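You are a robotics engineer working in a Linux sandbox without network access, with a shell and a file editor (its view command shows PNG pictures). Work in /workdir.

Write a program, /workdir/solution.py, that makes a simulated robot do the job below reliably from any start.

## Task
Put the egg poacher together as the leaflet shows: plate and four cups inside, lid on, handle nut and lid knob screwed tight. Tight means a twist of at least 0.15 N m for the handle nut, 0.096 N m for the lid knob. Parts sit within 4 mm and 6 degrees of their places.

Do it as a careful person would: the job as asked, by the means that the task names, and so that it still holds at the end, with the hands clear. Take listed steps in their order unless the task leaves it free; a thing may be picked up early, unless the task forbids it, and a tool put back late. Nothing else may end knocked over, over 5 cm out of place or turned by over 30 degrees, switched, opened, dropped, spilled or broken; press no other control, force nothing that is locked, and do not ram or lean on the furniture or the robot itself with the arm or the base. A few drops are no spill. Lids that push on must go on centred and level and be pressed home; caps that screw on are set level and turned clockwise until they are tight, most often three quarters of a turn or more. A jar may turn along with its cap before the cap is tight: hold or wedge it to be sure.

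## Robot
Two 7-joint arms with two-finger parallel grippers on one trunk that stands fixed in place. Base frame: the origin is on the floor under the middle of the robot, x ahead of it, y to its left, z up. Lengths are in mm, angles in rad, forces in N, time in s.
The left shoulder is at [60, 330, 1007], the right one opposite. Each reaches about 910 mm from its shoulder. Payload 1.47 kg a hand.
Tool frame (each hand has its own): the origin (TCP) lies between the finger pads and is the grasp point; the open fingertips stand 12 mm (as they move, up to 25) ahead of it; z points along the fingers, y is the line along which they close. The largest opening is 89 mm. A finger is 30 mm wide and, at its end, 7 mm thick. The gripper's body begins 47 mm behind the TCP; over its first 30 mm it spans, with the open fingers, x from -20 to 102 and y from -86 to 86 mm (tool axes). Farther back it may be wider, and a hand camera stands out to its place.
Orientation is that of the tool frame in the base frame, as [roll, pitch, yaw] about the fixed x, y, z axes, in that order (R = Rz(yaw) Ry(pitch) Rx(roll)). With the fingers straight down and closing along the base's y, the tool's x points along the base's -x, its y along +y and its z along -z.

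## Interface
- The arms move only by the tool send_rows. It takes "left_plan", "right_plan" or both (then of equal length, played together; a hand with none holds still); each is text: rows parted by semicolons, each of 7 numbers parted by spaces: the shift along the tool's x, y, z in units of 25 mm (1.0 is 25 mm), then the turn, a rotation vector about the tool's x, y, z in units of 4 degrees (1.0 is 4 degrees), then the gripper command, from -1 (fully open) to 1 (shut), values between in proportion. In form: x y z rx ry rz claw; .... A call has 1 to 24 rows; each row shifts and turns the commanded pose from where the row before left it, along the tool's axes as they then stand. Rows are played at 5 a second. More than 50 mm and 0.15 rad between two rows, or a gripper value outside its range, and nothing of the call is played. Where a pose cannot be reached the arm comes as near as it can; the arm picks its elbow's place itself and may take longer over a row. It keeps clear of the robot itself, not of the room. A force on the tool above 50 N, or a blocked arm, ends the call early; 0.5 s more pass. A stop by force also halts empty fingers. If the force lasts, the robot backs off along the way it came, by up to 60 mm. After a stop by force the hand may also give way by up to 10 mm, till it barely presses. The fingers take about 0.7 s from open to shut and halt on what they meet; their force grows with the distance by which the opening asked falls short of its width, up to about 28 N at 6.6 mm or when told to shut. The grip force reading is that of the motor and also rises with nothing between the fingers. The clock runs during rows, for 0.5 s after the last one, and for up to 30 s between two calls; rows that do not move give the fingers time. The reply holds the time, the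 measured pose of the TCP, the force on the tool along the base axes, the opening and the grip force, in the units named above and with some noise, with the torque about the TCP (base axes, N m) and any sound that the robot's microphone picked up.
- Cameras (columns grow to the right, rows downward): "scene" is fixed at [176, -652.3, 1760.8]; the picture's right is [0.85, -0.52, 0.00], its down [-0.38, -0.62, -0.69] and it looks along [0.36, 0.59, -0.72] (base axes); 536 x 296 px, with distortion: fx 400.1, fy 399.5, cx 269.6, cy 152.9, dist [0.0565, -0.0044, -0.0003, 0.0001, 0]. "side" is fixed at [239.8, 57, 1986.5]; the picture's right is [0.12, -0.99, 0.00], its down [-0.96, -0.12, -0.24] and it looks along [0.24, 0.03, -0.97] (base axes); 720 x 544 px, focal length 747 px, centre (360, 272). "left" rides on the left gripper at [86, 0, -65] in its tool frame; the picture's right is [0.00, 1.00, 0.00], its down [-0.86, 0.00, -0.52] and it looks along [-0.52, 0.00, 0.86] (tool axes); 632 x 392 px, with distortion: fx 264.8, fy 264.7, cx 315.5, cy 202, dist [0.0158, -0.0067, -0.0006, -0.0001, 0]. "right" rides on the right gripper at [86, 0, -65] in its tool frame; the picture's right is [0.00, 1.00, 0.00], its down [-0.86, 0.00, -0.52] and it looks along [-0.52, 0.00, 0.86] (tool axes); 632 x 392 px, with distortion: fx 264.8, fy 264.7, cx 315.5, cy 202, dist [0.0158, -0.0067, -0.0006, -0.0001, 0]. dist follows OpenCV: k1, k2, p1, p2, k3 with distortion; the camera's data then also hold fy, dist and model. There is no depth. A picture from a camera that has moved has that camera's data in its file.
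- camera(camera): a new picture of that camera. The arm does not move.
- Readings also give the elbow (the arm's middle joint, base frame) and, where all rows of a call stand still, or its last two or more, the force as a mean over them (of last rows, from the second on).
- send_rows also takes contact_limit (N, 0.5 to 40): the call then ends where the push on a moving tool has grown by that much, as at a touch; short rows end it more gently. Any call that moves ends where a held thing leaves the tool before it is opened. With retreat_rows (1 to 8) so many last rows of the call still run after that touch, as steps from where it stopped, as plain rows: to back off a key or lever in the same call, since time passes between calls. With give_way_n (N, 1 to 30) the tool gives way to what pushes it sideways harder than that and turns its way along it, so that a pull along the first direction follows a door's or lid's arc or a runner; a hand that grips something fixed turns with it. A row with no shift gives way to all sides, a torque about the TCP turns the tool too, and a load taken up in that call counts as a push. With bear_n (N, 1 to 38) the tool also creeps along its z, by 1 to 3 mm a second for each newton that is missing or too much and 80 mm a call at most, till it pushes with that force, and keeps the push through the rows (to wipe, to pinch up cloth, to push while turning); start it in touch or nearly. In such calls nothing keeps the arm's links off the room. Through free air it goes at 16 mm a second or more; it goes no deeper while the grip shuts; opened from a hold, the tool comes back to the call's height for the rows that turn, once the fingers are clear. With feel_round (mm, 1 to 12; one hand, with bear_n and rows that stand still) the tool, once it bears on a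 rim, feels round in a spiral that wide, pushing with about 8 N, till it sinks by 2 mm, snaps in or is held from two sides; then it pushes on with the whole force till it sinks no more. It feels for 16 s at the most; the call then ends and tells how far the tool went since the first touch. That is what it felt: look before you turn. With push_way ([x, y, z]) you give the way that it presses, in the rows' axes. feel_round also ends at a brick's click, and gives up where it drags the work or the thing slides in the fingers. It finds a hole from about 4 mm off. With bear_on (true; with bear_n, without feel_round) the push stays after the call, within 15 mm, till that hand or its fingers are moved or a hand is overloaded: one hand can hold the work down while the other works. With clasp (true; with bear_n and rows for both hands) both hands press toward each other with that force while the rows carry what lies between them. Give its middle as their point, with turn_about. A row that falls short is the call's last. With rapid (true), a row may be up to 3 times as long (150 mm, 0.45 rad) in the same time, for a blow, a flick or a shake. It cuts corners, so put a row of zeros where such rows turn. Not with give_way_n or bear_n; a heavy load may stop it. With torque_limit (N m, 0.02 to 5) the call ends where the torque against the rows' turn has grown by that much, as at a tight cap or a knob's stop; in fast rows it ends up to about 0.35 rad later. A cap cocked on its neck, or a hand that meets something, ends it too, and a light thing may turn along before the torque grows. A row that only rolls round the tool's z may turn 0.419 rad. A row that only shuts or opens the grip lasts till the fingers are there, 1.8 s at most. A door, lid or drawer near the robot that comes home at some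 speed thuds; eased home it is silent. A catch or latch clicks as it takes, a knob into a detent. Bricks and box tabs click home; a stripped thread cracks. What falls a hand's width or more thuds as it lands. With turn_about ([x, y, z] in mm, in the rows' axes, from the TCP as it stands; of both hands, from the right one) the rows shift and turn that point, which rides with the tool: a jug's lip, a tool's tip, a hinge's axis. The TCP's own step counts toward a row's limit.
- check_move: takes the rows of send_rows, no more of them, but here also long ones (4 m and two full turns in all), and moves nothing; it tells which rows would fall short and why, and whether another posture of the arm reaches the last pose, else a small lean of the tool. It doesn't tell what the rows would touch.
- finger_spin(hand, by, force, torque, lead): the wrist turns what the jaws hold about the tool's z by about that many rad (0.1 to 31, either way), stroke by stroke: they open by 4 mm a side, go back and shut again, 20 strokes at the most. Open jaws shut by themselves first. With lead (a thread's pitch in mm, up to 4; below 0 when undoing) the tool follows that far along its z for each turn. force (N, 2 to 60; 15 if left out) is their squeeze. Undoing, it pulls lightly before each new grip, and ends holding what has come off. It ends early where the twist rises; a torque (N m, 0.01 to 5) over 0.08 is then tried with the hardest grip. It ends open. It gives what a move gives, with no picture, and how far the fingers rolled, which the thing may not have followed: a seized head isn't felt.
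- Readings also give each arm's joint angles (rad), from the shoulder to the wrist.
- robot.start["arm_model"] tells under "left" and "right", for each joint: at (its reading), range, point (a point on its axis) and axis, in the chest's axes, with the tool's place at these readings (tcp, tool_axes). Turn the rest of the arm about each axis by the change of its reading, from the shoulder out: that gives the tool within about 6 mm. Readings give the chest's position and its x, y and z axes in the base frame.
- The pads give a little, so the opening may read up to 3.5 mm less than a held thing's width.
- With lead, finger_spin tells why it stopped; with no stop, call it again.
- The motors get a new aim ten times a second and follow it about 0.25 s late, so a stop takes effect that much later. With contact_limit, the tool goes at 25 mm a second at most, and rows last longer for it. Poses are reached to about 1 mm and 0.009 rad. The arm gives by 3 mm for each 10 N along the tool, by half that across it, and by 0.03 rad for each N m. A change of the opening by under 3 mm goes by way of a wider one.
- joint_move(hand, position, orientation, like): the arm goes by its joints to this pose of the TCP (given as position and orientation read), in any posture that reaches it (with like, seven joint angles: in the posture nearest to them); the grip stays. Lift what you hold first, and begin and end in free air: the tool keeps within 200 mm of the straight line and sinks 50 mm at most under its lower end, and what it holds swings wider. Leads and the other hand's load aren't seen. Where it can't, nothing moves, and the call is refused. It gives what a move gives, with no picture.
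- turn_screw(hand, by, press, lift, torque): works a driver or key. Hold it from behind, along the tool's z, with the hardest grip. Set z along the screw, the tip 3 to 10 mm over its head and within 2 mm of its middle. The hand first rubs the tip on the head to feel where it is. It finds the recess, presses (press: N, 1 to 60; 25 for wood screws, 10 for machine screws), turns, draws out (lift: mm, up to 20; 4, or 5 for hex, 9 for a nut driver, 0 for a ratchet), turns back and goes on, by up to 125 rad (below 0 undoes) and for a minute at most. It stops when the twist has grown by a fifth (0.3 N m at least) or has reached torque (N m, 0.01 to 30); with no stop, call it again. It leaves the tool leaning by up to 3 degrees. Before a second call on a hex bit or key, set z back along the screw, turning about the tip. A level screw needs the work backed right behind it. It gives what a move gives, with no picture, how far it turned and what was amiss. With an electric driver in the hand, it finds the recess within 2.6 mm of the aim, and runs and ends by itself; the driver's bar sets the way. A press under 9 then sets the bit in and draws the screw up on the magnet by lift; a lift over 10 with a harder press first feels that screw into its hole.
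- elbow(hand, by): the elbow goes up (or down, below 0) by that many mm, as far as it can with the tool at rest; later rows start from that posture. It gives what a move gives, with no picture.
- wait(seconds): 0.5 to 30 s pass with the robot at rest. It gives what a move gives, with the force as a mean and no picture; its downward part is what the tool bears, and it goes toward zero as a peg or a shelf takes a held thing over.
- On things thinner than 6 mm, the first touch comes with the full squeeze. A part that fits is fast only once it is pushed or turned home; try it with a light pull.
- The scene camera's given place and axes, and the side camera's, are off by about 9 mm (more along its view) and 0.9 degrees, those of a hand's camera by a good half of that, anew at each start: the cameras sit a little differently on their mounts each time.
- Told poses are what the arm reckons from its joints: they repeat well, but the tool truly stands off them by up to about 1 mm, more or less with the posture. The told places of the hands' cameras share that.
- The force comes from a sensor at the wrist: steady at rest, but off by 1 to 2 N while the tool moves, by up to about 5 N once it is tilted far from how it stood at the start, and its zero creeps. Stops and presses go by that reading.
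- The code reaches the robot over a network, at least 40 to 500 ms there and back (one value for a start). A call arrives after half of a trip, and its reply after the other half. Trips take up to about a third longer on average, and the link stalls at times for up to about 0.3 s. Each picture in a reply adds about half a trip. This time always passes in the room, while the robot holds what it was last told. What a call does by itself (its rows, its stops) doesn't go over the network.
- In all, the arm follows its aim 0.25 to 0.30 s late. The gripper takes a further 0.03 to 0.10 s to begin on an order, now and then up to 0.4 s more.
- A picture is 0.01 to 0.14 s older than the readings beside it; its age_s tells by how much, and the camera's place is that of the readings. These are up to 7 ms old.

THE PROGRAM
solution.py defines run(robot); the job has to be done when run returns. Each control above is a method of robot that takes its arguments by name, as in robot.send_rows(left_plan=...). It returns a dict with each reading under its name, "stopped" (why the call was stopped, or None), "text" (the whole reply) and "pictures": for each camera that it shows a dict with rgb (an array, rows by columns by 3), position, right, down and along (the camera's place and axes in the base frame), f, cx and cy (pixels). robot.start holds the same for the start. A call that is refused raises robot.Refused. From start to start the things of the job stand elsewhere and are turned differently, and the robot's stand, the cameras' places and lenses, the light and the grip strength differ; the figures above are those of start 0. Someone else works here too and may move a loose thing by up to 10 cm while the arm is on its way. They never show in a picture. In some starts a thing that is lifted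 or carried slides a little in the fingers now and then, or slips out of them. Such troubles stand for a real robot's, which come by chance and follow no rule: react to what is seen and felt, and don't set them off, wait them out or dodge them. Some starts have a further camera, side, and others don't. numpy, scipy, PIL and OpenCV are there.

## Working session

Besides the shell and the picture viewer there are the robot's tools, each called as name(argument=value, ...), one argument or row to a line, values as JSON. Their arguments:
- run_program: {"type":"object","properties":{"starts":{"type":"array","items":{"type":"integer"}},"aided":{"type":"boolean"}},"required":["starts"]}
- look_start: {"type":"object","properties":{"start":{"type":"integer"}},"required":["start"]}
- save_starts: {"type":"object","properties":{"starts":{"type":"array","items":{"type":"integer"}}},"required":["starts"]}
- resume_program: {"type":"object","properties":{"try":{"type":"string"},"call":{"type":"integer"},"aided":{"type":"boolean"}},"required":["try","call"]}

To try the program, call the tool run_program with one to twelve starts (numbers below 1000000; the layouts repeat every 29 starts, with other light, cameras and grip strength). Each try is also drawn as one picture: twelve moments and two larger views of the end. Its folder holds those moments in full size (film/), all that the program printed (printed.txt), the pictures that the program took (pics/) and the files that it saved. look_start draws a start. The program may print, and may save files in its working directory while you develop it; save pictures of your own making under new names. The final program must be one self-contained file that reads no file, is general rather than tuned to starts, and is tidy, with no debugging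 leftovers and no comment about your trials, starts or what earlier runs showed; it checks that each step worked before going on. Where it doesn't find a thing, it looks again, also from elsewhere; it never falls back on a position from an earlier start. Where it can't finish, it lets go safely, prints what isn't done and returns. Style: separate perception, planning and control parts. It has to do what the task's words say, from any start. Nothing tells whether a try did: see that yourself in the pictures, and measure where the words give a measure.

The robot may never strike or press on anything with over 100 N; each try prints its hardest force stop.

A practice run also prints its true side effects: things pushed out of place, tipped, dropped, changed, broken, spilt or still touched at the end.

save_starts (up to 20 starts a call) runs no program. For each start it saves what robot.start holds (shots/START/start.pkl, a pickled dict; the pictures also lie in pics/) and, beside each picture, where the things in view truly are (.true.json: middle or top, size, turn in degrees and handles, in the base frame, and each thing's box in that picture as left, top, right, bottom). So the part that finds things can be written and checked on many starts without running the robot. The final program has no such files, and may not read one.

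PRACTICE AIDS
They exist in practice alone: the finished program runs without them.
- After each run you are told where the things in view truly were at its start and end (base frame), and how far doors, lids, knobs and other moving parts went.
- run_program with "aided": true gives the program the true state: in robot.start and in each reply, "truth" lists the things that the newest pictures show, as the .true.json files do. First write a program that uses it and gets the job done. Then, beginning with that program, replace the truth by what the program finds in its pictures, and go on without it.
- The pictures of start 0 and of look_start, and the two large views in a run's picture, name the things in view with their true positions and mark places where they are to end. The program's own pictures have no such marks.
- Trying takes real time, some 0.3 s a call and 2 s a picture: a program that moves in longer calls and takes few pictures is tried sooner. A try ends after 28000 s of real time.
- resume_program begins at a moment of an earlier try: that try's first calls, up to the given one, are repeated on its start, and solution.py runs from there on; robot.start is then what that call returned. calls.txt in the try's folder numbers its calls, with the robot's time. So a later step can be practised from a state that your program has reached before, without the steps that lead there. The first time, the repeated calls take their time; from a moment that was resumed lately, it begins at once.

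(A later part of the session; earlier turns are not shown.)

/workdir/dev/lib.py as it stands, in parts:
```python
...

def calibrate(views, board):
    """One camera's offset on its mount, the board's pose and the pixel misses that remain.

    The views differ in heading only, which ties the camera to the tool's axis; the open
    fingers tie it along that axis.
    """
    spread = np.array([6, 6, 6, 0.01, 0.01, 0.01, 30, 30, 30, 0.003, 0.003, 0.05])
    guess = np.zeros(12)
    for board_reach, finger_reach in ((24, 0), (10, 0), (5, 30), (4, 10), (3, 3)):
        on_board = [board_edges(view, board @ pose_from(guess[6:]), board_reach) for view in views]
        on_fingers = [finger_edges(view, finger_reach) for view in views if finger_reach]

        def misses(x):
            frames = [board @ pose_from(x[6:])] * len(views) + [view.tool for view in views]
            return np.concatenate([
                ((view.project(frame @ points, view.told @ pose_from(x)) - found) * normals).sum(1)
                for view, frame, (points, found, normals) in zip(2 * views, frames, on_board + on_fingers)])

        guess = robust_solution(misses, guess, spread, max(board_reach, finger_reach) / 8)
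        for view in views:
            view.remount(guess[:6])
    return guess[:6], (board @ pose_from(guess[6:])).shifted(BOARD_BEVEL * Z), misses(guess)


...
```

run_program(
  starts=[113,89,91,92,100,106,107,108,109,115,101,90],
  aided=true,
)

```text
start 113: the program ran to its end; ended at 1902 s after 866 calls; force stops 0; side effects: none; picture: runs/024_start113/film.png
truly, at the start (base frame, mm): pan handle middle [486.0, -315.0, 760.0], turned -179.0 degrees; cup plate middle [590.0, 48.0, 761.0], turned -90.0 degrees; egg cup middle [461.0, -227.0, 763.0], turned -17.0 degrees; egg cup middle [830.0, -452.0, 763.0], turned -121.0 degrees; egg cup middle [651.0, -343.0, 773.0], turned -17.0 degrees; egg cup middle [466.0, -439.0, 763.0], turned -111.0 degrees; poacher lid middle [699.0, 202.0, 776.0], turned -90.0 degrees; handle nut middle [742.0, -472.0, 757.0], turned -129.0 degrees; lid knob middle [591.0, 318.0, 756.0], turned -32.0 degrees; poacher pan middle [645.0, -171.0, 796.0], turned -90.0 degrees; blue prep board middle [645.0, -120.0, 751.0], turned -90.0 degrees
truly, at the end (base frame, mm): pan handle middle [639.0, -350.0, 820.0], turned -92.0 degrees; cup plate middle [644.0, -145.0, 811.0], turned -91.0 degrees; egg cup middle [608.0, -179.0, 800.0], turned 133.0 degrees; egg cup middle [678.0, -181.0, 800.0], turned -136.0 degrees; egg cup middle [610.0, -109.0, 800.0], turned 44.0 degrees; egg cup middle [680.0, -111.0, 800.0], turned -47.0 degrees; poacher lid middle [644.0, -144.0, 844.0], turned -104.0 degrees; handle nut middle [641.0, -273.0, 835.0], turned -163.0 degrees; lid knob middle [644.0, -144.0, 873.0], turned -134.0 degrees; poacher pan middle [643.0, -171.0, 796.0], turned -91.0 degrees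; blue prep board middle [645.0, -120.0, 751.0], turned -90.0 degrees
Trying again: the handle slipped out of the fingers.
Trying again: the handle nut slipped out of the fingers.
Trying again: the cup slipped out of the fingers.
Trying again: the cup slipped out of the fingers.
Trying again: the lid knob slipped out of the fingers.

start 89: the program ran to its end; ended at 1574 s after 831 calls; force stops 0; side effects: none; picture: runs/024_start89/film.png
truly, at the start (base frame, mm): pan handle middle [500.0, -207.0, 770.0], turned -90.0 degrees; cup plate middle [540.0, 248.0, 761.0], turned -90.0 degrees; egg cup middle [613.0, -302.0, 773.0], turned -21.0 degrees; egg cup middle [734.0, -215.0, 773.0], turned 62.0 degrees; egg cup middle [422.0, -203.0, 763.0], turned -81.0 degrees; egg cup middle [410.0, -50.0, 765.0], turned 120.0 degrees; poacher lid middle [646.0, 467.0, 776.0], turned 8.0 degrees; handle nut middle [425.0, -122.0, 750.0], turned 66.0 degrees; lid knob middle [418.0, 480.0, 755.0], turned -53.0 degrees; poacher pan middle [595.0, 29.0, 796.0], turned -90.0 degrees; blue prep board middle [595.0, 80.0, 751.0], turned -90.0 degrees
truly, at the end (base frame, mm): pan handle middle [593.0, -150.0, 820.0], turned -90.0 degrees; cup plate middle [595.0, 56.0, 811.0], turned 0.0 degrees; egg cup middle [630.0, 91.0, 800.0], turned -46.0 degrees; egg cup middle [560.0, 22.0, 800.0], turned 135.0 degrees; egg cup middle [561.0, 92.0, 800.0], turned 45.0 degrees; egg cup middle [630.0, 22.0, 800.0], turned -134.0 degrees; poacher lid middle [595.0, 56.0, 844.0], turned -48.0 degrees; handle nut middle [593.0, -73.0, 835.0], turned -103.0 degrees; lid knob middle [595.0, 56.0, 873.0], turned 38.0 degrees; poacher pan middle [594.0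, 29.0, 796.0], turned -90.0 degrees; blue prep board middle [595.0, 80.0, 751.0], turned -90.0 degrees
Trying again: the handle slipped out of the fingers.
Trying again: the plate slipped out of the fingers.
Trying again: the right arm did not get where it was sent.
Trying again: the lid knob slipped out of the fingers.

start 91: the program ran to its end; ended at 2251 s after 1043 calls; force stops 0; side effects: none; picture: runs/024_start91/film.png
truly, at the start (base frame, mm): pan handle middle [460.0, -271.0, 762.0], turned -12.0 degrees; cup plate middle [405.0, 215.0, 758.0], turned 91.0 degrees; egg cup middle [402.0, -95.0, 763.0], turned -74.0 degrees; egg cup middle [664.0, -322.0, 773.0], turned 171.0 degrees; egg cup middle [651.0, -233.0, 773.0], turned -123.0 degrees; egg cup middle [627.0, -421.0, 763.0], turned -57.0 degrees; poacher lid middle [642.0, 396.0, 776.0], turned -100.0 degrees; handle nut middle [436.0, -200.0, 750.0], turned 178.0 degrees; lid knob middle [473.0, 385.0, 765.0], turned -109.0 degrees; poacher pan middle [595.0, -21.0, 796.0], turned -90.0 degrees; blue prep board middle [595.0, 30.0, 751.0], turned -90.0 degrees
truly, at the end (base frame, mm): pan handle middle [594.0, -199.0, 820.0], turned -90.0 degrees; cup plate middle [593.0, 7.0, 811.0], turned 91.0 degrees; egg cup middle [559.0, -28.0, 800.0], turned 136.0 degrees; egg cup middle [558.0, 41.0, 800.0], turned 45.0 degrees; egg cup middle [629.0, -27.0, 800.0], turned -136.0 degrees; egg cup middle [628.0, 43.0, 800.0], turned -44.0 degrees; poacher lid middle [594.0, 7.0, 844.0], turned -163.0 degrees; handle nut middle [594.0, -122.0, 835.0], turned -129.0 degrees; lid knob middle [594.0, 7.0, 873.0], turned -98.0 degrees; poacher pan middle [594.0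, -20.0, 796.0], turned -90.0 degrees; blue prep board middle [595.0, 30.0, 751.0], turned -90.0 degrees
Trying again: the handle nut slipped out of the fingers.
Trying again: the plate slipped out of the fingers.
Trying again: the cup slipped out of the fingers.
Trying again: the cup is not where it was.
Trying again: the cup slipped out of the fingers.
Trying again: the cup slipped out of the fingers.
Trying again: the lid knob slipped out of the fingers.

start 92: the program ran to its end; ended at 1375 s after 705 calls; force stops 0; side effects: none; picture: runs/024_start92/film.png
truly, at the start (base frame, mm): pan handle middle [545.0, -364.0, 769.0], turned -113.0 degrees; cup plate middle [590.0, 148.0, 761.0], turned -90.0 degrees; egg cup middle [753.0, -220.0, 773.0], turned -70.0 degrees; egg cup middle [459.0, -166.0, 763.0], turned 85.0 degrees; egg cup middle [643.0, -338.0, 773.0], turned -13.0 degrees; egg cup middle [848.0, -311.0, 763.0], turned 98.0 degrees; poacher lid middle [699.0, 302.0, 776.0], turned -90.0 degrees; handle nut middle [661.0, -456.0, 750.0], turned 17.0 degrees; lid knob middle [453.0, 258.0, 755.0], turned -164.0 degrees; poacher pan middle [645.0, -71.0, 796.0], turned -90.0 degrees; blue prep board middle [645.0, -20.0, 751.0], turned -90.0 degrees
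truly, at the end (base frame, mm): pan handle middle [462.0, -499.0, 751.0], turned 120.0 degrees; cup plate middle [590.0, 148.0, 761.0], turned -90.0 degrees; egg cup middle [753.0, -220.0, 773.0], turned -70.0 degrees; egg cup middle [459.0, -166.0, 763.0], turned 85.0 degrees; egg cup middle [580.0, -519.0, 763.0], turned -30.0 degrees; egg cup middle [848.0, -311.0, 763.0], turned 98.0 degrees; poacher lid middle [699.0, 302.0, 776.0], turned -90.0 degrees; handle nut middle [661.0, -456.0, 750.0], turned 17.0 degrees; lid knob middle [453.0, 258.0, 755.0], turned -164.0 degrees; poacher pan middle [645.0, -71.0, 796.0], turned -90.0 degrees; blue prep board middle [645.0, -20.0, 751.0], turned -90.0 degrees
Trying again: the handle slipped out of the fingers.
Trying again: no way was found to fit the handle.
Trying again: no way was found to fit the handle.
Trying again: no way was found to fit the handle.
Trying again: no way was found to fit the handle.
Trying again: no way was found to fit the handle.
Trying again: no way was found to fit the handle.
Not fitted: handle, handle nut, plate, cup, cup, cup, cup, lid, lid knob; no way was found to fit the handle.

start 100: the program ran to its end; ended at 2161 s after 926 calls; force stops 0; side effects: none; picture: runs/024_start100/film.png
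truly, at the start (base frame, mm): pan handle middle [500.0, -297.0, 751.0], turned 94.0 degrees; cup plate middle [640.0, 198.0, 761.0], turned -90.0 degrees; egg cup middle [657.0, -354.0, 773.0], turned 97.0 degrees; egg cup middle [902.0, -256.0, 763.0], turned -153.0 degrees; egg cup middle [705.0, -240.0, 773.0], turned -80.0 degrees; egg cup middle [769.0, -409.0, 768.0], turned 2.0 degrees; poacher lid middle [727.0, 406.0, 776.0], turned -1.0 degrees; handle nut middle [519.0, -41.0, 747.0], turned 155.0 degrees; lid knob middle [559.0, 438.0, 765.0], turned -4.0 degrees
truly, at the end (base frame, mm): pan handle middle [653.0, -200.0, 820.0], turned -91.0 degrees; cup plate middle [656.0, 5.0, 811.0], turned -90.0 degrees; egg cup middle [621.0, -29.0, 800.0], turned 135.0 degrees; egg cup middle [691.0, 39.0, 800.0], turned -45.0 degrees; egg cup middle [690.0, -30.0, 800.0], turned -136.0 degrees; egg cup middle [622.0, 40.0, 800.0], turned 44.0 degrees; poacher lid middle [657.0, 5.0, 844.0], turned -140.0 degrees; handle nut middle [654.0, -123.0, 835.0], turned 100.0 degrees; lid knob middle [657.0, 5.0, 873.0], turned -59.0 degrees
Trying again: the handle nut slipped out of the fingers.
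Trying again: the handle nut is not where it was.
Trying again: the plate slipped out of the fingers.
Trying again: the cup slipped out of the fingers.
Trying again: the cup slipped out of the fingers.
Trying again: the lid slipped out of the fingers.

start 106: the program ran to its end; ended at 1945 s after 1078 calls; force stops 0; side effects: none; picture: runs/024_start106/film.png
truly, at the start (base frame, mm): pan handle middle [399.0, -188.0, 753.0], turned -105.0 degrees; cup plate middle [540.0, 248.0, 761.0], turned -90.0 degrees; egg cup middle [518.0, -202.0, 773.0], turned 3.0 degrees; egg cup middle [775.0, -242.0, 763.0], turned 13.0 degrees; egg cup middle [638.0, -215.0, 773.0], turned 26.0 degrees; egg cup middle [521.0, -314.0, 773.0], turned -142.0 degrees; poacher lid middle [594.0, 499.0, 776.0], turned -6.0 degrees; handle nut middle [405.0, 214.0, 747.0], turned -170.0 degrees; lid knob middle [455.0, 482.0, 765.0], turned -34.0 degrees; poacher pan middle [595.0, 29.0, 796.0], turned -90.0 degrees; blue prep board middle [595.0, 80.0, 751.0], turned -90.0 degrees
truly, at the end (base frame, mm): pan handle middle [594.0, -156.0, 820.0], turned -90.0 degrees; cup plate middle [594.0, 49.0, 811.0], turned -90.0 degrees; egg cup middle [629.0, 15.0, 800.0], turned -136.0 degrees; egg cup middle [559.0, 14.0, 800.0], turned 136.0 degrees; egg cup middle [628.0, 84.0, 800.0], turned -43.0 degrees; egg cup middle [559.0, 83.0, 800.0], turned 45.0 degrees; poacher lid middle [594.0, 49.0, 844.0], turned -59.0 degrees; handle nut middle [594.0, -79.0, 835.0], turned 33.0 degrees; lid knob middle [594.0, 49.0, 873.0], turned -115.0 degrees; poacher pan middle [593.0, 23.0, 796.0], turned -90.0 degrees; blue prep board middle [595.0, 80.0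, 751.0], turned -90.0 degrees
Trying again: the handle is not where it was.
Trying again: the handle slipped out of the fingers.
Trying again: the handle slipped out of the fingers.
Trying again: the handle would not go in.
Trying again: the handle nut slipped out of the fingers.
Trying again: the plate slipped out of the fingers.
Trying again: the cup slipped out of the fingers.
Trying again: the cup slipped out of the fingers.
Trying again: the lid slipped out of the fingers.

start 107: the program ran to its end; ended at 1080 s after 430 calls; force stops 0; side effects: none; picture: runs/024_start107/film.png
truly, at the start (base frame, mm): pan handle middle [597.0, -322.0, 762.0], turned -119.0 degrees; cup plate middle [456.0, 206.0, 758.0], turned 175.0 degrees; egg cup middle [816.0, -234.0, 763.0], turned -144.0 degrees; egg cup middle [758.0, -366.0, 773.0], turned -80.0 degrees; egg cup middle [457.0, -1.0, 765.0], turned 97.0 degrees; egg cup middle [460.0, -87.0, 763.0], turned 124.0 degrees; poacher lid middle [699.0, 352.0, 776.0], turned -90.0 degrees; handle nut middle [779.0, -158.0, 757.0], turned -60.0 degrees; lid knob middle [502.0, 359.0, 765.0], turned 167.0 degrees
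truly, at the end (base frame, mm): pan handle middle [645.0, -200.0, 812.0], turned -90.0 degrees; cup plate middle [456.0, 206.0, 758.0], turned 175.0 degrees; egg cup middle [816.0, -234.0, 763.0], turned -144.0 degrees; egg cup middle [758.0, -366.0, 773.0], turned -80.0 degrees; egg cup middle [450.0, -28.0, 765.0], turned 131.0 degrees; egg cup middle [460.0, -87.0, 763.0], turned 124.0 degrees; poacher lid middle [699.0, 352.0, 776.0], turned -90.0 degrees; handle nut middle [604.0, -104.0, 761.0], turned -3.0 degrees; lid knob middle [502.0, 359.0, 765.0], turned 167.0 degrees
Trying again: the handle nut slipped out of the fingers.
Trying again: no way was found to take the handle nut.
Trying again: no way was found to take the handle nut.
Trying again: no way was found to take the handle nut.
Trying again: no way was found to take the handle nut.
Trying again: no way was found to take the handle nut.
Trying again: no way was found to take the handle nut.
Not fitted: handle nut, plate, cup, cup, cup, cup, lid, lid knob; no way was found to take the handle nut.

start 108: the program ran to its end; ended at 1811 s after 983 calls; force stops 0; side effects: none; picture: runs/024_start108/film.png
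truly, at the start (base frame, mm): pan handle middle [386.0, -333.0, 751.0], turned 102.0 degrees; cup plate middle [540.0, 98.0, 761.0], turned -90.0 degrees; egg cup middle [513.0, -459.0, 773.0], turned 110.0 degrees; egg cup middle [722.0, -380.0, 773.0], turned 62.0 degrees; egg cup middle [625.0, -400.0, 773.0], turned 169.0 degrees; egg cup middle [616.0, -512.0, 763.0], turned 41.0 degrees; poacher lid middle [629.0, 343.0, 776.0], turned 90.0 degrees; handle nut middle [504.0, -337.0, 757.0], turned 18.0 degrees; lid knob middle [410.0, 246.0, 755.0], turned 130.0 degrees; poacher pan middle [595.0, -121.0, 796.0], turned -90.0 degrees; blue prep board middle [595.0, -70.0, 751.0], turned -90.0 degrees
truly, at the end (base frame, mm): pan handle middle [593.0, -300.0, 820.0], turned -91.0 degrees; cup plate middle [595.0, -95.0, 811.0], turned -91.0 degrees; egg cup middle [629.0, -130.0, 800.0], turned -137.0 degrees; egg cup middle [561.0, -59.0, 800.0], turned 45.0 degrees; egg cup middle [559.0, -129.0, 800.0], turned 135.0 degrees; egg cup middle [630.0, -61.0, 800.0], turned -45.0 degrees; poacher lid middle [596.0, -94.0, 844.0], turned 32.0 degrees; handle nut middle [593.0, -223.0, 835.0], turned -15.0 degrees; lid knob middle [596.0, -94.0, 873.0], turned -7.0 degrees; poacher pan middle [594.0, -121.0, 796.0], turned -90.0 degrees; blue prep board middle [595.0, -70.0, 751.0], turned -90.0 degrees
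Trying again: the handle slipped out of the fingers.
Trying again: the handle slipped out of the fingers.
Trying again: the handle nut slipped out of the fingers.
Trying again: the plate slipped out of the fingers.
Trying again: the cup slipped out of the fingers.
Trying again: the lid slipped out of the fingers.
Trying again: the lid knob slipped out of the fingers.

start 109: the program ran to its end; ended at 401 s after 219 calls; force stops 0; side effects: ep handle is still touched; picture: runs/024_start109/film.png
truly, at the start (base frame, mm): pan handle middle [411.0, -302.0, 753.0], turned 99.0 degrees; cup plate middle [403.0, 237.0, 758.0], turned 4.0 degrees; egg cup middle [703.0, -170.0, 773.0], turned -70.0 degrees; egg cup middle [787.0, -262.0, 763.0], turned -174.0 degrees; egg cup middle [578.0, -205.0, 773.0], turned -159.0 degrees; egg cup middle [579.0, -424.0, 763.0], turned 8.0 degrees; poacher lid middle [627.0, 266.0, 776.0], turned -84.0 degrees; handle nut middle [430.0, -28.0, 747.0], turned 60.0 degrees; lid knob middle [473.0, 376.0, 765.0], turned 33.0 degrees; poacher pan middle [595.0, -21.0, 796.0], turned -90.0 degrees; blue prep board middle [595.0, 30.0, 751.0], turned -90.0 degrees
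truly, at the end (base frame, mm): pan handle middle [479.0, -191.0, 996.0], turned -180.0 degrees; cup plate middle [403.0, 237.0, 758.0], turned 4.0 degrees; egg cup middle [703.0, -170.0, 773.0], turned -70.0 degrees; egg cup middle [787.0, -262.0, 763.0], turned -174.0 degrees; egg cup middle [459.0, -501.0, 763.0], turned 151.0 degrees; egg cup middle [579.0, -424.0, 763.0], turned 8.0 degrees; poacher lid middle [627.0, 266.0, 776.0], turned -84.0 degrees; handle nut middle [430.0, -28.0, 747.0], turned 60.0 degrees; lid knob middle [473.0, 376.0, 765.0], turned 33.0 degrees; poacher pan middle [595.0, -21.0, 796.0], turned -90.0 degrees; blue prep board middle [595.0, 30.0, 751.0], turned -90.0 degrees
Trying again: the handle is not where it was.
Trying again: the handle slipped out of the fingers.
Trying again: the left arm did not get where it was sent.
Trying again: there is no place to put the handle down.
Trying again: there is no place to put the handle down.
Trying again: there is no place to put the handle down.
Trying again: there is no place to put the handle down.
Not fitted: handle, handle nut, plate, cup, cup, cup, cup, lid, lid knob; there is no place to put the handle down.

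start 115: the program ran to its end; ended at 1865 s after 866 calls; force stops 0; side effects: none; picture: runs/024_start115/film.png
truly, at the start (base frame, mm): pan handle middle [410.0, -10.0, 752.0], turned -90.0 degrees; cup plate middle [413.0, 286.0, 759.0], turned -60.0 degrees; egg cup middle [584.0, -425.0, 763.0], turned 29.0 degrees; egg cup middle [483.0, -243.0, 773.0], turned 53.0 degrees; egg cup middle [416.0, -154.0, 763.0], turned -18.0 degrees; egg cup middle [716.0, -308.0, 773.0], turned 148.0 degrees; poacher lid middle [649.0, 352.0, 776.0], turned -90.0 degrees; handle nut middle [458.0, -22.0, 757.0], turned 131.0 degrees; lid knob middle [501.0, 521.0, 755.0], turned 151.0 degrees; poacher pan middle [595.0, -21.0, 796.0], turned -90.0 degrees; blue prep board middle [595.0, 30.0, 751.0], turned -90.0 degrees
truly, at the end (base frame, mm): pan handle middle [592.0, -194.0, 820.0], turned -92.0 degrees; cup plate middle [598.0, 10.0, 811.0], turned -92.0 degrees; egg cup middle [633.0, 45.0, 800.0], turned -47.0 degrees; egg cup middle [562.0, -22.0, 800.0], turned 135.0 degrees; egg cup middle [632.0, -25.0, 800.0], turned -137.0 degrees; egg cup middle [564.0, 46.0, 800.0], turned 43.0 degrees; poacher lid middle [599.0, 11.0, 844.0], turned -146.0 degrees; handle nut middle [594.0, -117.0, 835.0], turned 75.0 degrees; lid knob middle [599.0, 11.0, 873.0], turned 96.0 degrees; poacher pan middle [597.0, -15.0, 796.0], turned -92.0 degrees; blue prep board middle [595.0, 30.0, 751.0], turned -90.0 degrees
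Trying again: the handle slipped out of the fingers.
Trying again: the handle nut slipped out of the fingers.
Trying again: the cup slipped out of the fingers.
Trying again: the cup slipped out of the fingers.

start 101: the program ran to its end; ended at 1651 s after 877 calls; force stops 0; side effects: none; picture: runs/024_start101/film.png
truly, at the start (base frame, mm): pan handle middle [535.0, -256.0, 760.0], turned -154.0 degrees; cup plate middle [640.0, 248.0, 761.0], turned -90.0 degrees; egg cup middle [764.0, -151.0, 773.0], turned -9.0 degrees; egg cup middle [867.0, -255.0, 767.0], turned 56.0 degrees; egg cup middle [673.0, -185.0, 773.0], turned 159.0 degrees; egg cup middle [721.0, -362.0, 763.0], turned -4.0 degrees; poacher lid middle [587.0, 516.0, 772.0], turned -91.0 degrees; handle nut middle [552.0, -97.0, 757.0], turned 41.0 degrees; lid knob middle [507.0, 370.0, 755.0], turned 165.0 degrees
truly, at the end (base frame, mm): pan handle middle [678.0, -139.0, 820.0], turned -91.0 degrees; cup plate middle [683.0, 67.0, 811.0], turned -92.0 degrees; egg cup middle [719.0, 100.0, 800.0], turned -47.0 degrees; egg cup middle [647.0, 34.0, 800.0], turned 133.0 degrees; egg cup middle [650.0, 103.0, 800.0], turned 44.0 degrees; egg cup middle [716.0, 31.0, 800.0], turned -138.0 degrees; poacher lid middle [684.0, 66.0, 844.0], turned -160.0 degrees; handle nut middle [680.0, -62.0, 835.0], turned 21.0 degrees; lid knob middle [684.0, 66.0, 873.0], turned 132.0 degrees
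Trying again: the handle nut slipped out of the fingers.
Trying again: the cup slipped out of the fingers.
Trying again: the cup slipped out of the fingers.
Trying again: the cup slipped out of the fingers.
Trying again: the lid knob slipped out of the fingers.

start 90: the program ran to its end; ended at 1497 s after 736 calls; force stops 0; side effects: none; picture: runs/024_start90/film.png
truly, at the start (base frame, mm): pan handle middle [500.0, -257.0, 770.0], turned -90.0 degrees; cup plate middle [540.0, 198.0, 761.0], turned -90.0 degrees; egg cup middle [424.0, -16.0, 767.0], turned 91.0 degrees; egg cup middle [595.0, -416.0, 763.0], turned -169.0 degrees; egg cup middle [614.0, -296.0, 773.0], turned 56.0 degrees; egg cup middle [410.0, -235.0, 763.0], turned -133.0 degrees; poacher lid middle [649.0, 352.0, 776.0], turned -90.0 degrees; handle nut middle [727.0, 62.0, 757.0], turned 109.0 degrees; lid knob middle [672.0, 196.0, 765.0], turned -99.0 degrees; poacher pan middle [595.0, -21.0, 796.0], turned -90.0 degrees; blue prep board middle [595.0, 30.0, 751.0], turned -90.0 degrees
truly, at the end (base frame, mm): pan handle middle [593.0, -200.0, 820.0], turned -91.0 degrees; cup plate middle [595.0, 5.0, 811.0], turned -90.0 degrees; egg cup middle [561.0, -30.0, 800.0], turned 136.0 degrees; egg cup middle [629.0, 40.0, 800.0], turned -45.0 degrees; egg cup middle [561.0, 40.0, 800.0], turned 46.0 degrees; egg cup middle [629.0, -31.0, 800.0], turned -135.0 degrees; poacher lid middle [595.0, 5.0, 844.0], turned -155.0 degrees; handle nut middle [593.0, -123.0, 835.0], turned 15.0 degrees; lid knob middle [595.0, 5.0, 873.0], turned -164.0 degrees; poacher pan middle [594.0, -21.0, 796.0], turned -90.0 degrees; blue prep board middle [595.0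, 30.0, 751.0], turned -90.0 degrees
Trying again: the handle slipped out of the fingers.
Trying again: the fingers did not close on the handle.
Trying again: the handle nut slipped out of the fingers.
Trying again: the plate slipped out of the fingers.
```

```bash
cd /workdir/runs; grep -v "= track\|row .*touch" 024_start92/log.txt | cut -c1-200 | sed -n 16,62p; echo; grep -v "= track h" 024_start109/log.txt | cut -c1-260 | sed -n 24,70p
```

```text
  27/ 10 ===== _prepare t=86
  36/ 13  = refind_assembly  fit [647.2 -44.6 754.8] y-91 t0.0 s0.29 n2188 ch[ 3.2  4.7 -0.4][-0.  -0.  -1.7] | err [1.9 1.1 4.8] y-90 t0  
  36/ 13 locate cup
  45/ 16   = refind cup fit [ 644.3 -336.8  752.2] y77 t0.0 s0.47 n731 ch[ 0.2  0.1 -1. ][-0.   0.   1.3] c0.77 | err [1.3 1.2 2.2] y-13 t0  
  45/ 16  = parking  <right c0.0 gap20 w57.6 g[ 0.4  0.1 44.5] lean0 tw5 -> [ 580.  -520.   744.5] y60 t0.0>  
  45/ 16 grasp cup <right c0.0 gap20 w57.6 g[ 0.4  0.1 44.5] lean0 tw5 -> [ 580.  -520.   744.5] y60 t0.0>
  56/ 18  = grasp  op 57.1 local [-0.1 -0.2  0.2] 
  57/ 18 put_down right cup [ 580.  -520.   744.5] y60 t0.0
  63/ 18 ===== _fit_all step handle t=148
  63/ 18 locate handle
  72/ 21   = refind handle fit [ 576.4 -292.4  777.3] y-113 t27.4 s0.50 n926 ch[-0.  0.  0.][ 0.1  0.4 -0.4] c0.77 | err [1.3 0.6 0.5] y-113 t25  
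  72/ 21 grasp handle <right c1.0 gap20 w26 g[ 0.  -0.4 19.3] lean0 tw74 -> [ 645.5 -172.6  824.3] y-91 t0.0>
  84/ 23  = grasp  op 26.1 local [-0.8  0.   0.1] 
  87/ 23 DROP handle 85 [ 607.1 -248.4  864.7] y-91 t0.4
  88/ 23   SOUND heard: thud
  91/ 23 locate handle
 100/ 26   = refind handle fit [ 662.2 -263.2  745.5] y-89 t118.4 s0.29 n990 ch[0.  0.  0.2][ 0.3  1.9 -0.5] c0.55 | err [ -3.8   0.3 -13.3] y-92 t17  49s
 109/ 29   = refind handle fit [ 671.6 -263.   761.8] y-92 t19.4 s0.32 n1027 ch[-0.1  0.1 -0. ][-0.   2.2 -0.9] c0.73 | err [ 1.5  0.5 -2. ] y-92 t17  82s
 118/ 32   = refind handle fit [ 671.5 -262.9  762.1] y-92 t19.9 s0.45 n1010 ch[-0.1  0.   0. ][-0.1  0.9 -0.5] c0.76 | err [1.4 0.6 0.8] y-92 t17  
 118/ 32  = parking  <right c3.0 gap20 w23.4 g[95.   5.4 21.5] lean15 tw-38 -> [ 498.8 -567.2  756.2] y120 t0.0>  
 118/ 32 grasp handle <right c3.0 gap20 w23.4 g[95.   5.4 21.5] lean15 tw-38 -> [ 498.8 -567.2  756.2] y120 t0.0>
 127/ 34  = grasp  op 23.1 local [-0.5  0.1 -0.1] 
 128/ 34 put_down right handle [ 498.8 -567.2  756.2] y120 t0.0
 134/ 34 locate handle
 143/ 37   = refind handle fit [ 500.8 -565.4  752.3] y120 t18.2 s0.47 n977 ch[ 0.2 -0.   0. ][-0.2 -1.7  2.2] c0.65 | err [ 1.1 -0.2  1. ] y120 t17  
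 143/ 37  = parking  <right c2.7 gap20 w23.4 g[95.   5.4 21.5] lean15 tw-38 -> [ 498.8 -567.2  756.2] y120 t0.0>  
 143/ 37 grasp handle <right c2.7 gap20 w23.4 g[95.   5.4 21.5] lean15 tw-38 -> [ 498.8 -567.2  756.2] y120 t0.0>
 154/ 39  = grasp  op 22.8 local [-0.3  0.3 -0.6] 
 155/ 39 put_down right handle [ 498.8 -567.2  756.2] y120 t0.0
 160/ 39 locate handle
 170/ 42   = refind handle fit [ 501.4 -565.7  752.1] y120 t17.1 s0.47 n984 ch[ 0. -0.  0.][ 0.  -0.5  0.5] c0.66 | err [1.1 0.2 0.9] y120 t17  
 170/ 42  = parking  <right c2.7 gap20 w23.4 g[95.   5.4 21.5] lean15 tw-38 -> [ 498.8 -567.2  756.2] y120 t0.0>  
 170/ 42 grasp handle <right c2.7 gap20 w23.4 g[95.   5.4 21.5] lean15 tw-38 -> [ 498.8 -567.2  756.2] y120 t0.0>
 178/ 44  = grasp  op 22.8 local [-0.3  0.2  0.1] 
 179/ 44 put_down right handle [ 498.8 -567.2  756.2] y120 t0.0
 184/ 44 locate handle
 193/ 47   = refind handle fit [ 502.3 -565.2  751.9] y120 t16.9 s0.48 n978 ch[0. 0. 0.][ 0.1 -0.2  0.2] c0.66 | err [1.  0.6 0.9] y120 t17  
 194/ 47 locate handle
 203/ 50   = refind handle fit [ 502.4 -565.1  752. ] y121 t16.4 s0.47 n988 ch[0. 0. 0.][ 0.1  0.2 -0.2] c0.66 | err [1.  0.7 0.9] y120 t17  
 203/ 50  = parking  <right c2.7 gap20 w23.4 g[95.   5.4 21.5] lean15 tw-38 -> [ 498.8 -567.2  756.2] y120 t0.0>  
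 203/ 50 grasp handle <right c2.7 gap20 w23.4 g[95.   5.4 21.5] lean15 tw-38 -> [ 498.8 -567.2  756.2] y120 t0.0>
 213/ 52  = grasp  op 22.8 local [-0.2  0.2 -0.3] 
 214/ 52 put_down right handle [ 498.8 -567.2  756.2] y120 t0.0
 219/ 52 locate handle
 228/ 55   = refind handle fit [ 501.1 -565.4  752.2] y120 t17.6 s0.48 n987 ch[ 0.1 -0.  -0. ][-0.1 -1.5  1.7] c0.66 | err [1.1 0.6 1. ] y120 t17  
 228/ 55  = parking  <right c2.7 gap20 w23.4 g[95.   5.4 21.5] lean15 tw-38 -> [ 498.8 -567.2  756.2] y120 t0.0>  
 228/ 55 grasp handle <right c2.7 gap20 w23.4 g[95.   5.4 21.5] lean15 tw-38 -> [ 498.8 -567.2  756.2] y120 t0.0>

  56/ 18  = grasp  op 58.9 local [ 0.  -0.2  0.1] 
  57/ 18 put_down right cup [ 460.  -500.   742.8] y-120 t0.0
  60/ 18    . send_rows {'contact_limit': 3} row 16 (right hand): touch   p [ 459.5 -500.6  784.8] F [0.1, 0.5, -0.4] Tz 0.01 op 58.9
  63/ 18 ===== _fit_all step handle t=142
  63/ 18 locate handle
  72/ 21   = refind handle fit [ 424.9 -378.8  753.2] y99 t89.6 s0.41 n967 ch[-0.1 -0.  -0. ][ 0.1  0.6 -1.2] c0.78 | err [ 1.5 -0.2 -0.2] y99 t90  
  72/ 21  = parking  None  
  72/ 21  = handover    
  72/ 21 hand_over handle <right c1.6 gap12 w23.4 g[135.  -17.4   0.4] lean69 tw-68 -> [ 351.6   -0.  1061.6] y0 t69.3> <left c1.6 gap16 w23.4 g[95.  -0.4 17.4] lean69 tw-111 -> [ 351.6   -0.  1061.6] y0 t69.3>
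  72/ 21  grasp handle <right c1.6 gap12 w23.4 g[135.  -17.4   0.4] lean69 tw-68 -> [ 351.6   -0.  1061.6] y0 t69.3>
  80/ 23   = grasp  op 23.7 local [-0.1 -0.6 -0.2] 
  85/ 24   = track_in_hand handle fit [ 351.5   -1.  1061.5] y1 t68.9 s0.50 n45 ch[0.3 0.  0.1][0.  0.1 0.1] c0.67 | err [ 0.5 -0.7 -0.5] y1 t69  
  88/ 24  grasp handle <left c1.6 gap16 w23.4 g[95.  -0.4 17.4] lean69 tw-111 -> [ 351.6   -0.  1061.6] y0 t69.3>
  99/ 26   = grasp  op 24.0 local [ 0.2 -0.1  0.5] 
 101/ 26  = putting_down  [407.2  38.8 754.5] y-150 t0.0  
 101/ 26 put_down left handle [407.2  38.8 754.5] y-150 t0.0
 107/ 26    . send_rows {'contact_limit': 3} row 14 (left hand): touch   p [326.9  -8.2 774.1] F [-0.3, -0.1, 0.1] Tz 0.0 op 24.0
 109/ 26 locate handle
 118/ 29   = refind handle fit [409.5  36.2 755.7] y-150 t16.1 s0.53 n968 ch[0. 0. 0.][-0.2 -0.4 -0.4] c0.78 | err [-2.7 -0.4  4.6] y-150 t17  
 118/ 29 grasp handle <right c3.0 gap12 w26 g[ 0.  -0.4 22.9] lean0 tw68 -> [ 595.4 -123.3  821.8] y-91 t0.0>
 124/ 30  TROUBLE the handle is not where it was
 125/ 30 locate handle
 137/ 33   = refind handle fit [366.2  98.8 755.7] y-152 t16.4 s0.51 n646 ch[ 0. -0. -0.][ 0. -0.  0.] c0.74 | err [-2.5 -0.3  5.2] y-152 t17  
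 146/ 36   = refind handle fit [366.7  98.8 756.1] y-153 t18.5 s0.52 n935 ch[-0.1  0.  -0. ][ 0.   0.6 -0.7] c0.77 | err [-2.1 -0.   4.5] y-152 t17  
 157/ 39  = refind_assembly  fit [598.3   5.5 752.2] y-91 t0.0 s0.32 n2063 ch[ 0.3  0.8 -0.2][-0. -0. -0.] | err [2.8 1.2 2.2] y-90 t0  
 157/ 39 grasp handle <right c2.5 gap20 w26 g[ 0.  -0.4 22.9] lean0 tw68 -> [ 595.7 -122.4  821.7] y-91 t0.0>
 168/ 41  = grasp  op 25.9 local [-0.   0.   0.2] 
 171/ 41 DROP handle 50 [560.7 -86.6 866.9] y-92 t0.5
 172/ 41   SOUND heard: thud
 175/ 41 locate handle
 184/ 44   = refind handle fit [524.  -88.8 763. ] y-78 t88.9 s0.52 n988 ch[-0.  0.  0.][-0.1 -0.7  0.2] c0.82 | err [ 0.7 -0.5 -0.4] y-78 t90  6s
 184/ 44  = parking  None  
 184/ 44  = handover    
 184/ 44 hand_over handle <right c1.0 gap20 w23.4 g[135.   17.4  -0.4] lean69 tw119 -> [587.1  -0.  862.5] y180 t69.3> <left c1.0 gap16 w23.4 g[95.  -0.4 17.4] lean69 tw60 -> [587.1  -0.  862.5] y180 t69.3>
 184/ 44  grasp handle <right c1.0 gap20 w23.4 g[135.   17.4  -0.4] lean69 tw119 -> [587.1  -0.  862.5] y180 t69.3>
 192/ 46   = grasp  op 24.0 local [-0.1  0.4  0.5] 
 197/ 47   = track_in_hand handle fit [587.1   0.9 864.3] y-179 t69.2 s0.48 n46 ch[ 0.5  0.1 -0. ][0.  0.7 0.1] c0.70 | err [-0.2  0.4  0.7] y180 t70  
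 200/ 47    . send_rows {} None OUT OF REACH  p [612.8  85.5 987.6] F [-0.2, -0.3, 0.1] Tz -0.02 op 89.0
 202/ 47    . send_rows {} None OUT OF REACH  p [611.7  84.5 987. ] F [-0.5, -0.3, 0.0] Tz 0.02 op 89.0
 202/ 47  TROUBLE the left arm did not get where it was sent
 203/ 47   . send_rows {} None OUT OF REACH  p [612.2  86.3 988.4] F [-0.2, -0.2, -0.1] Tz -0.01 op 89.0
 204/ 47  = putting_down  None  
 205/ 47   . send_rows {} None OUT OF REACH  p [611.9  87.1 988.1] F [0.1, -0.4, 0.1] Tz -0.05 op 89.0
 206/ 47  = putting_down  None  
 207/ 47   . send_rows {} None OUT OF REACH  p [612.4  89.2 987.7] F [0.3, -0.9, -0.1] Tz -0.11 op 89.0
 208/ 47  = putting_down  None  
 209/ 47   . send_rows {} None OUT OF REACH  p [612.4  90.7 989.5] F [0.0, -0.5, 0.1] Tz -0.04 op 89.0
```

```bash
cd /workdir/runs; for d in 02[1234]_*; do echo $d $(grep -h "calibrate\| board" $d/log.txt | cut -c10-110 | tr '\n' ' ' | sed 's/array//g; s/calibrate//g' | cut -c1-150); done; grep -n "def find_board" -A75 ../dev/parts/11_fit.py
```

```text
021_start16 board [595.4 -69.5 749.9] y-0 t0.0 [([ 1.3, 1. , -0.1]), ([-0.5, 0.1, 0.1])]
021_start17 board [594.8 -20.8 749.8] y-0 t0.0 [([ 0.8, -1.6, 0.1]), ([-0.2, 0.5, 0.4])]
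021_start7 board [595.1 28.6 750.2] y0 t0.0 [([-0.6, -1.6, 0.1]), ([0.4, 0.8, 0.2])]
021_start9 board [595.3 79.5 749.7] y-0 t0.0 [([1.2, 0.8, 0.1]), ([-0.5, -0. , 0.2])]
022_start30 board [695.7 129.8 750.2] y-0 t0.0 [([ 0.6, -2. , -0.2]), ([0.2, 0.9, 0.2])]
022_start31 board [595.4 79.4 749.7] y-0 t0.0 [([ 0.9, -1.8, 0.2]), ([-0.1, 1. , 0.2])]
022_start33 board [595. 29.9 749.5] y-0 t0.0 [([-1.3, 0.4, 0.1]), ([ 0.4, -0.3, 0.3])]
022_start34 board [645.2 -19.8 750.2] y-0 t0.0 [([-0.8, 1.1, 0. ]), ([ 0.2, -0.3, 0.2])]
022_start42 board [695.1 30.6 749.5] y0 t0.0 [([-1.7, 0.6, 0.1]), ([ 0.4, -0.4, 0.4])]
022_start43 board [695.8 80.8 749.9] y-0 t0.0 [([ 0.3, 1.6, -0.2]), ([-0. , -0.3, 0.2])]
022_start47 board [694.8 29.8 750.2] y-0 t0.0 [([-1.7, 0.3, -0.1]), ([ 0.8, -0.5, 0.1])]
022_start48 board [596.3 79.4 750.1] y-0 t0.0 [([ 1.5, -1.7, 0. ]), ([-0.2, 0.7, 0.3])]
022_start49 board [646.3 29.9 750.1] y0 t0.0 [([-1.2, -1.5, 0. ]), ([0.6, 0.6, 0.1])]
022_start51 board [595. 29.5 750.1] y-0 t0.0 [([ 0.9, -1.5, 0. ]), ([-0.3, 0.6, 0.4])]
022_start55 board [ 647.1 -121.1 750.2] y0 t0.0 [([ 1.4, -0.4, 0. ]), ([-0.4, 0.5, 0.4])]
022_start57 board [593.9 30.7 749.8] y0 t0.0 [([-1.2, 1.6, -0. ]), ([ 0.2, -0.5, 0.3])]
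023_start59 964 969 890 896 board [694.4 130.3 749.5] y-0 t0.0 [([-1.3, 1.1, -0. ]), ([ 0.3, -0.6, 0.3])]
023_start64 842 865 964 974 board [595.3 -70. 749.7] y-0 t0.0 [([ 1.8, 1.2, -0.7]), ([-0.6, -0.1, 0.3])]
023_start66 891 921 939 957 board [645.3 -20.6 749.3] y-0 t0.0 [([-0.6, -1.4, 0. ]), ([0.6, 0.3, 0.4])]
023_start68 707 715 881 904 board [594.8 -70.6 750.4] y-0 t0.0 [([-1.6, 0.5, -0. ]), ([ 0.4, -0.3, -0.1])]
023_start69 760 787 905 923 board [644.4 -19.1 750.8] y-0 t0.0 [([-1.7, 1.5, 0. ]), ([ 0.4, -0.5, 0.3])]
023_start70 809 843 990 1001 board [646. -70.3 749.8] y-0 t0.0 [([-1.1, -1.2, -0.3]), ([0.7, 0.4, 0.2])]
023_start73 959 981 874 909 board [596.4 29.3 749.8] y-0 t0.0 [([ 1.8, -0.4, -0. ]), ([-0.4, 0.4, 0.2])]
023_start76 966 988 1000 1013 board [694.8 30.5 750. ] y0 t0.0 [([1. , 0.8, 0. ]), ([-0.4, -0.1, 0.3])]
023_start79 799 807 1028 1039 board [595.2 -69.8 749.7] y0 t0.0 [([-0.3, -1.6, -0.2]), ([0.3, 0.7, 0.1])]
023_start81 921 946 824 838 board [594.8 31.2 749.3] y0 t0.0 [([-1.3, 0.7, -0. ]), ([0.3, 0. , 0.1])]
023_start82 1002 1019 905 918 board [645.3 80.4 750.3] y0 t0.0 [([-1.2, -0.9, 0.1]), ([0.8, 0.2, 0.3])]
023_start84 860 890 1098 1114 board [ 645. -118.9 749.1] y-0 t0.0 [([-0.6, 2. , -0.4]), ([ 0.1, -0.6, 0.2])]
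024_start100 907 944 899 939 board [694.6 30.5 749.7] y-0 t0.0 [([-1. , 1. , 0.2]), ([ 0.3, -0.4, 0.2])]
024_start101 927 943 843 866 board [695.9 80.6 749.6] y-0 t0.0 [([ 1.6, 0.2, -0.2]), ([-0.4, 0.4, 0.2])]
024_start106 915 945 891 902 board [593.8 81. 749.2] y-0 t0.0 [([ 0.2, 1.4, -0. ]), ([-0.5, -0.4, -0. ])]
024_start107 881 917 813 835 board [645.7 30.3 750. ] y-0 t0.0 [([ 1.5, -0. , 0.1]), ([-0.5, 0.5, 0.3])]
024_start108 559 577 939 950 board [596. -70.6 749.9] y0 t0.0 [([ 1.3, -0.9, -0. ]), ([-0.2, 0.5, 0.2])]
024_start109 882 925 906 916 board [594.7 29.6 752.8] y0 t0.0 [([-1.6, -0.6, 0.1]), ([ 0.5, -0.1, 0.4])]
024_start113 860 887 1108 1132 board [ 645.8 -119.4 750.4] y0 t0.0 [([1.5, 1.3, 0. ]), ([-0.6, 0. , 0.3])]
024_start115 940 946 815 828 board [594. 30.1 748.7] y-0 t0.0 [([-0.3, 1.6, -1.4]), ([ 0. , -0. , -0.6])]
024_start89 948 972 844 873 board [596.2 81.2 749.6] y-0 t0.0 [([ 0.6, 1.6, -0.1]), ([-0.3, -0.1, 0.2])]
024_start90 962 974 937 945 board [594.1 29.8 750. ] y-0 t0.0 [([-1.8, 0.2, 0.1]), ([ 0.5, -0.2, 0.3])]
024_start91 895 908 911 914 board [595.9 30. 749.6] y0 t0.0 [([ 0.8, -1.4, -0.1]), ([-0.1, 0.6, 0. ])]
024_start92 645 707 950 962 board [644.4 -20. 754.5] y-0 t0.0 [([-1.4, -1.6, 0.2]), ([0.7, 0.4, 0.3])]
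```

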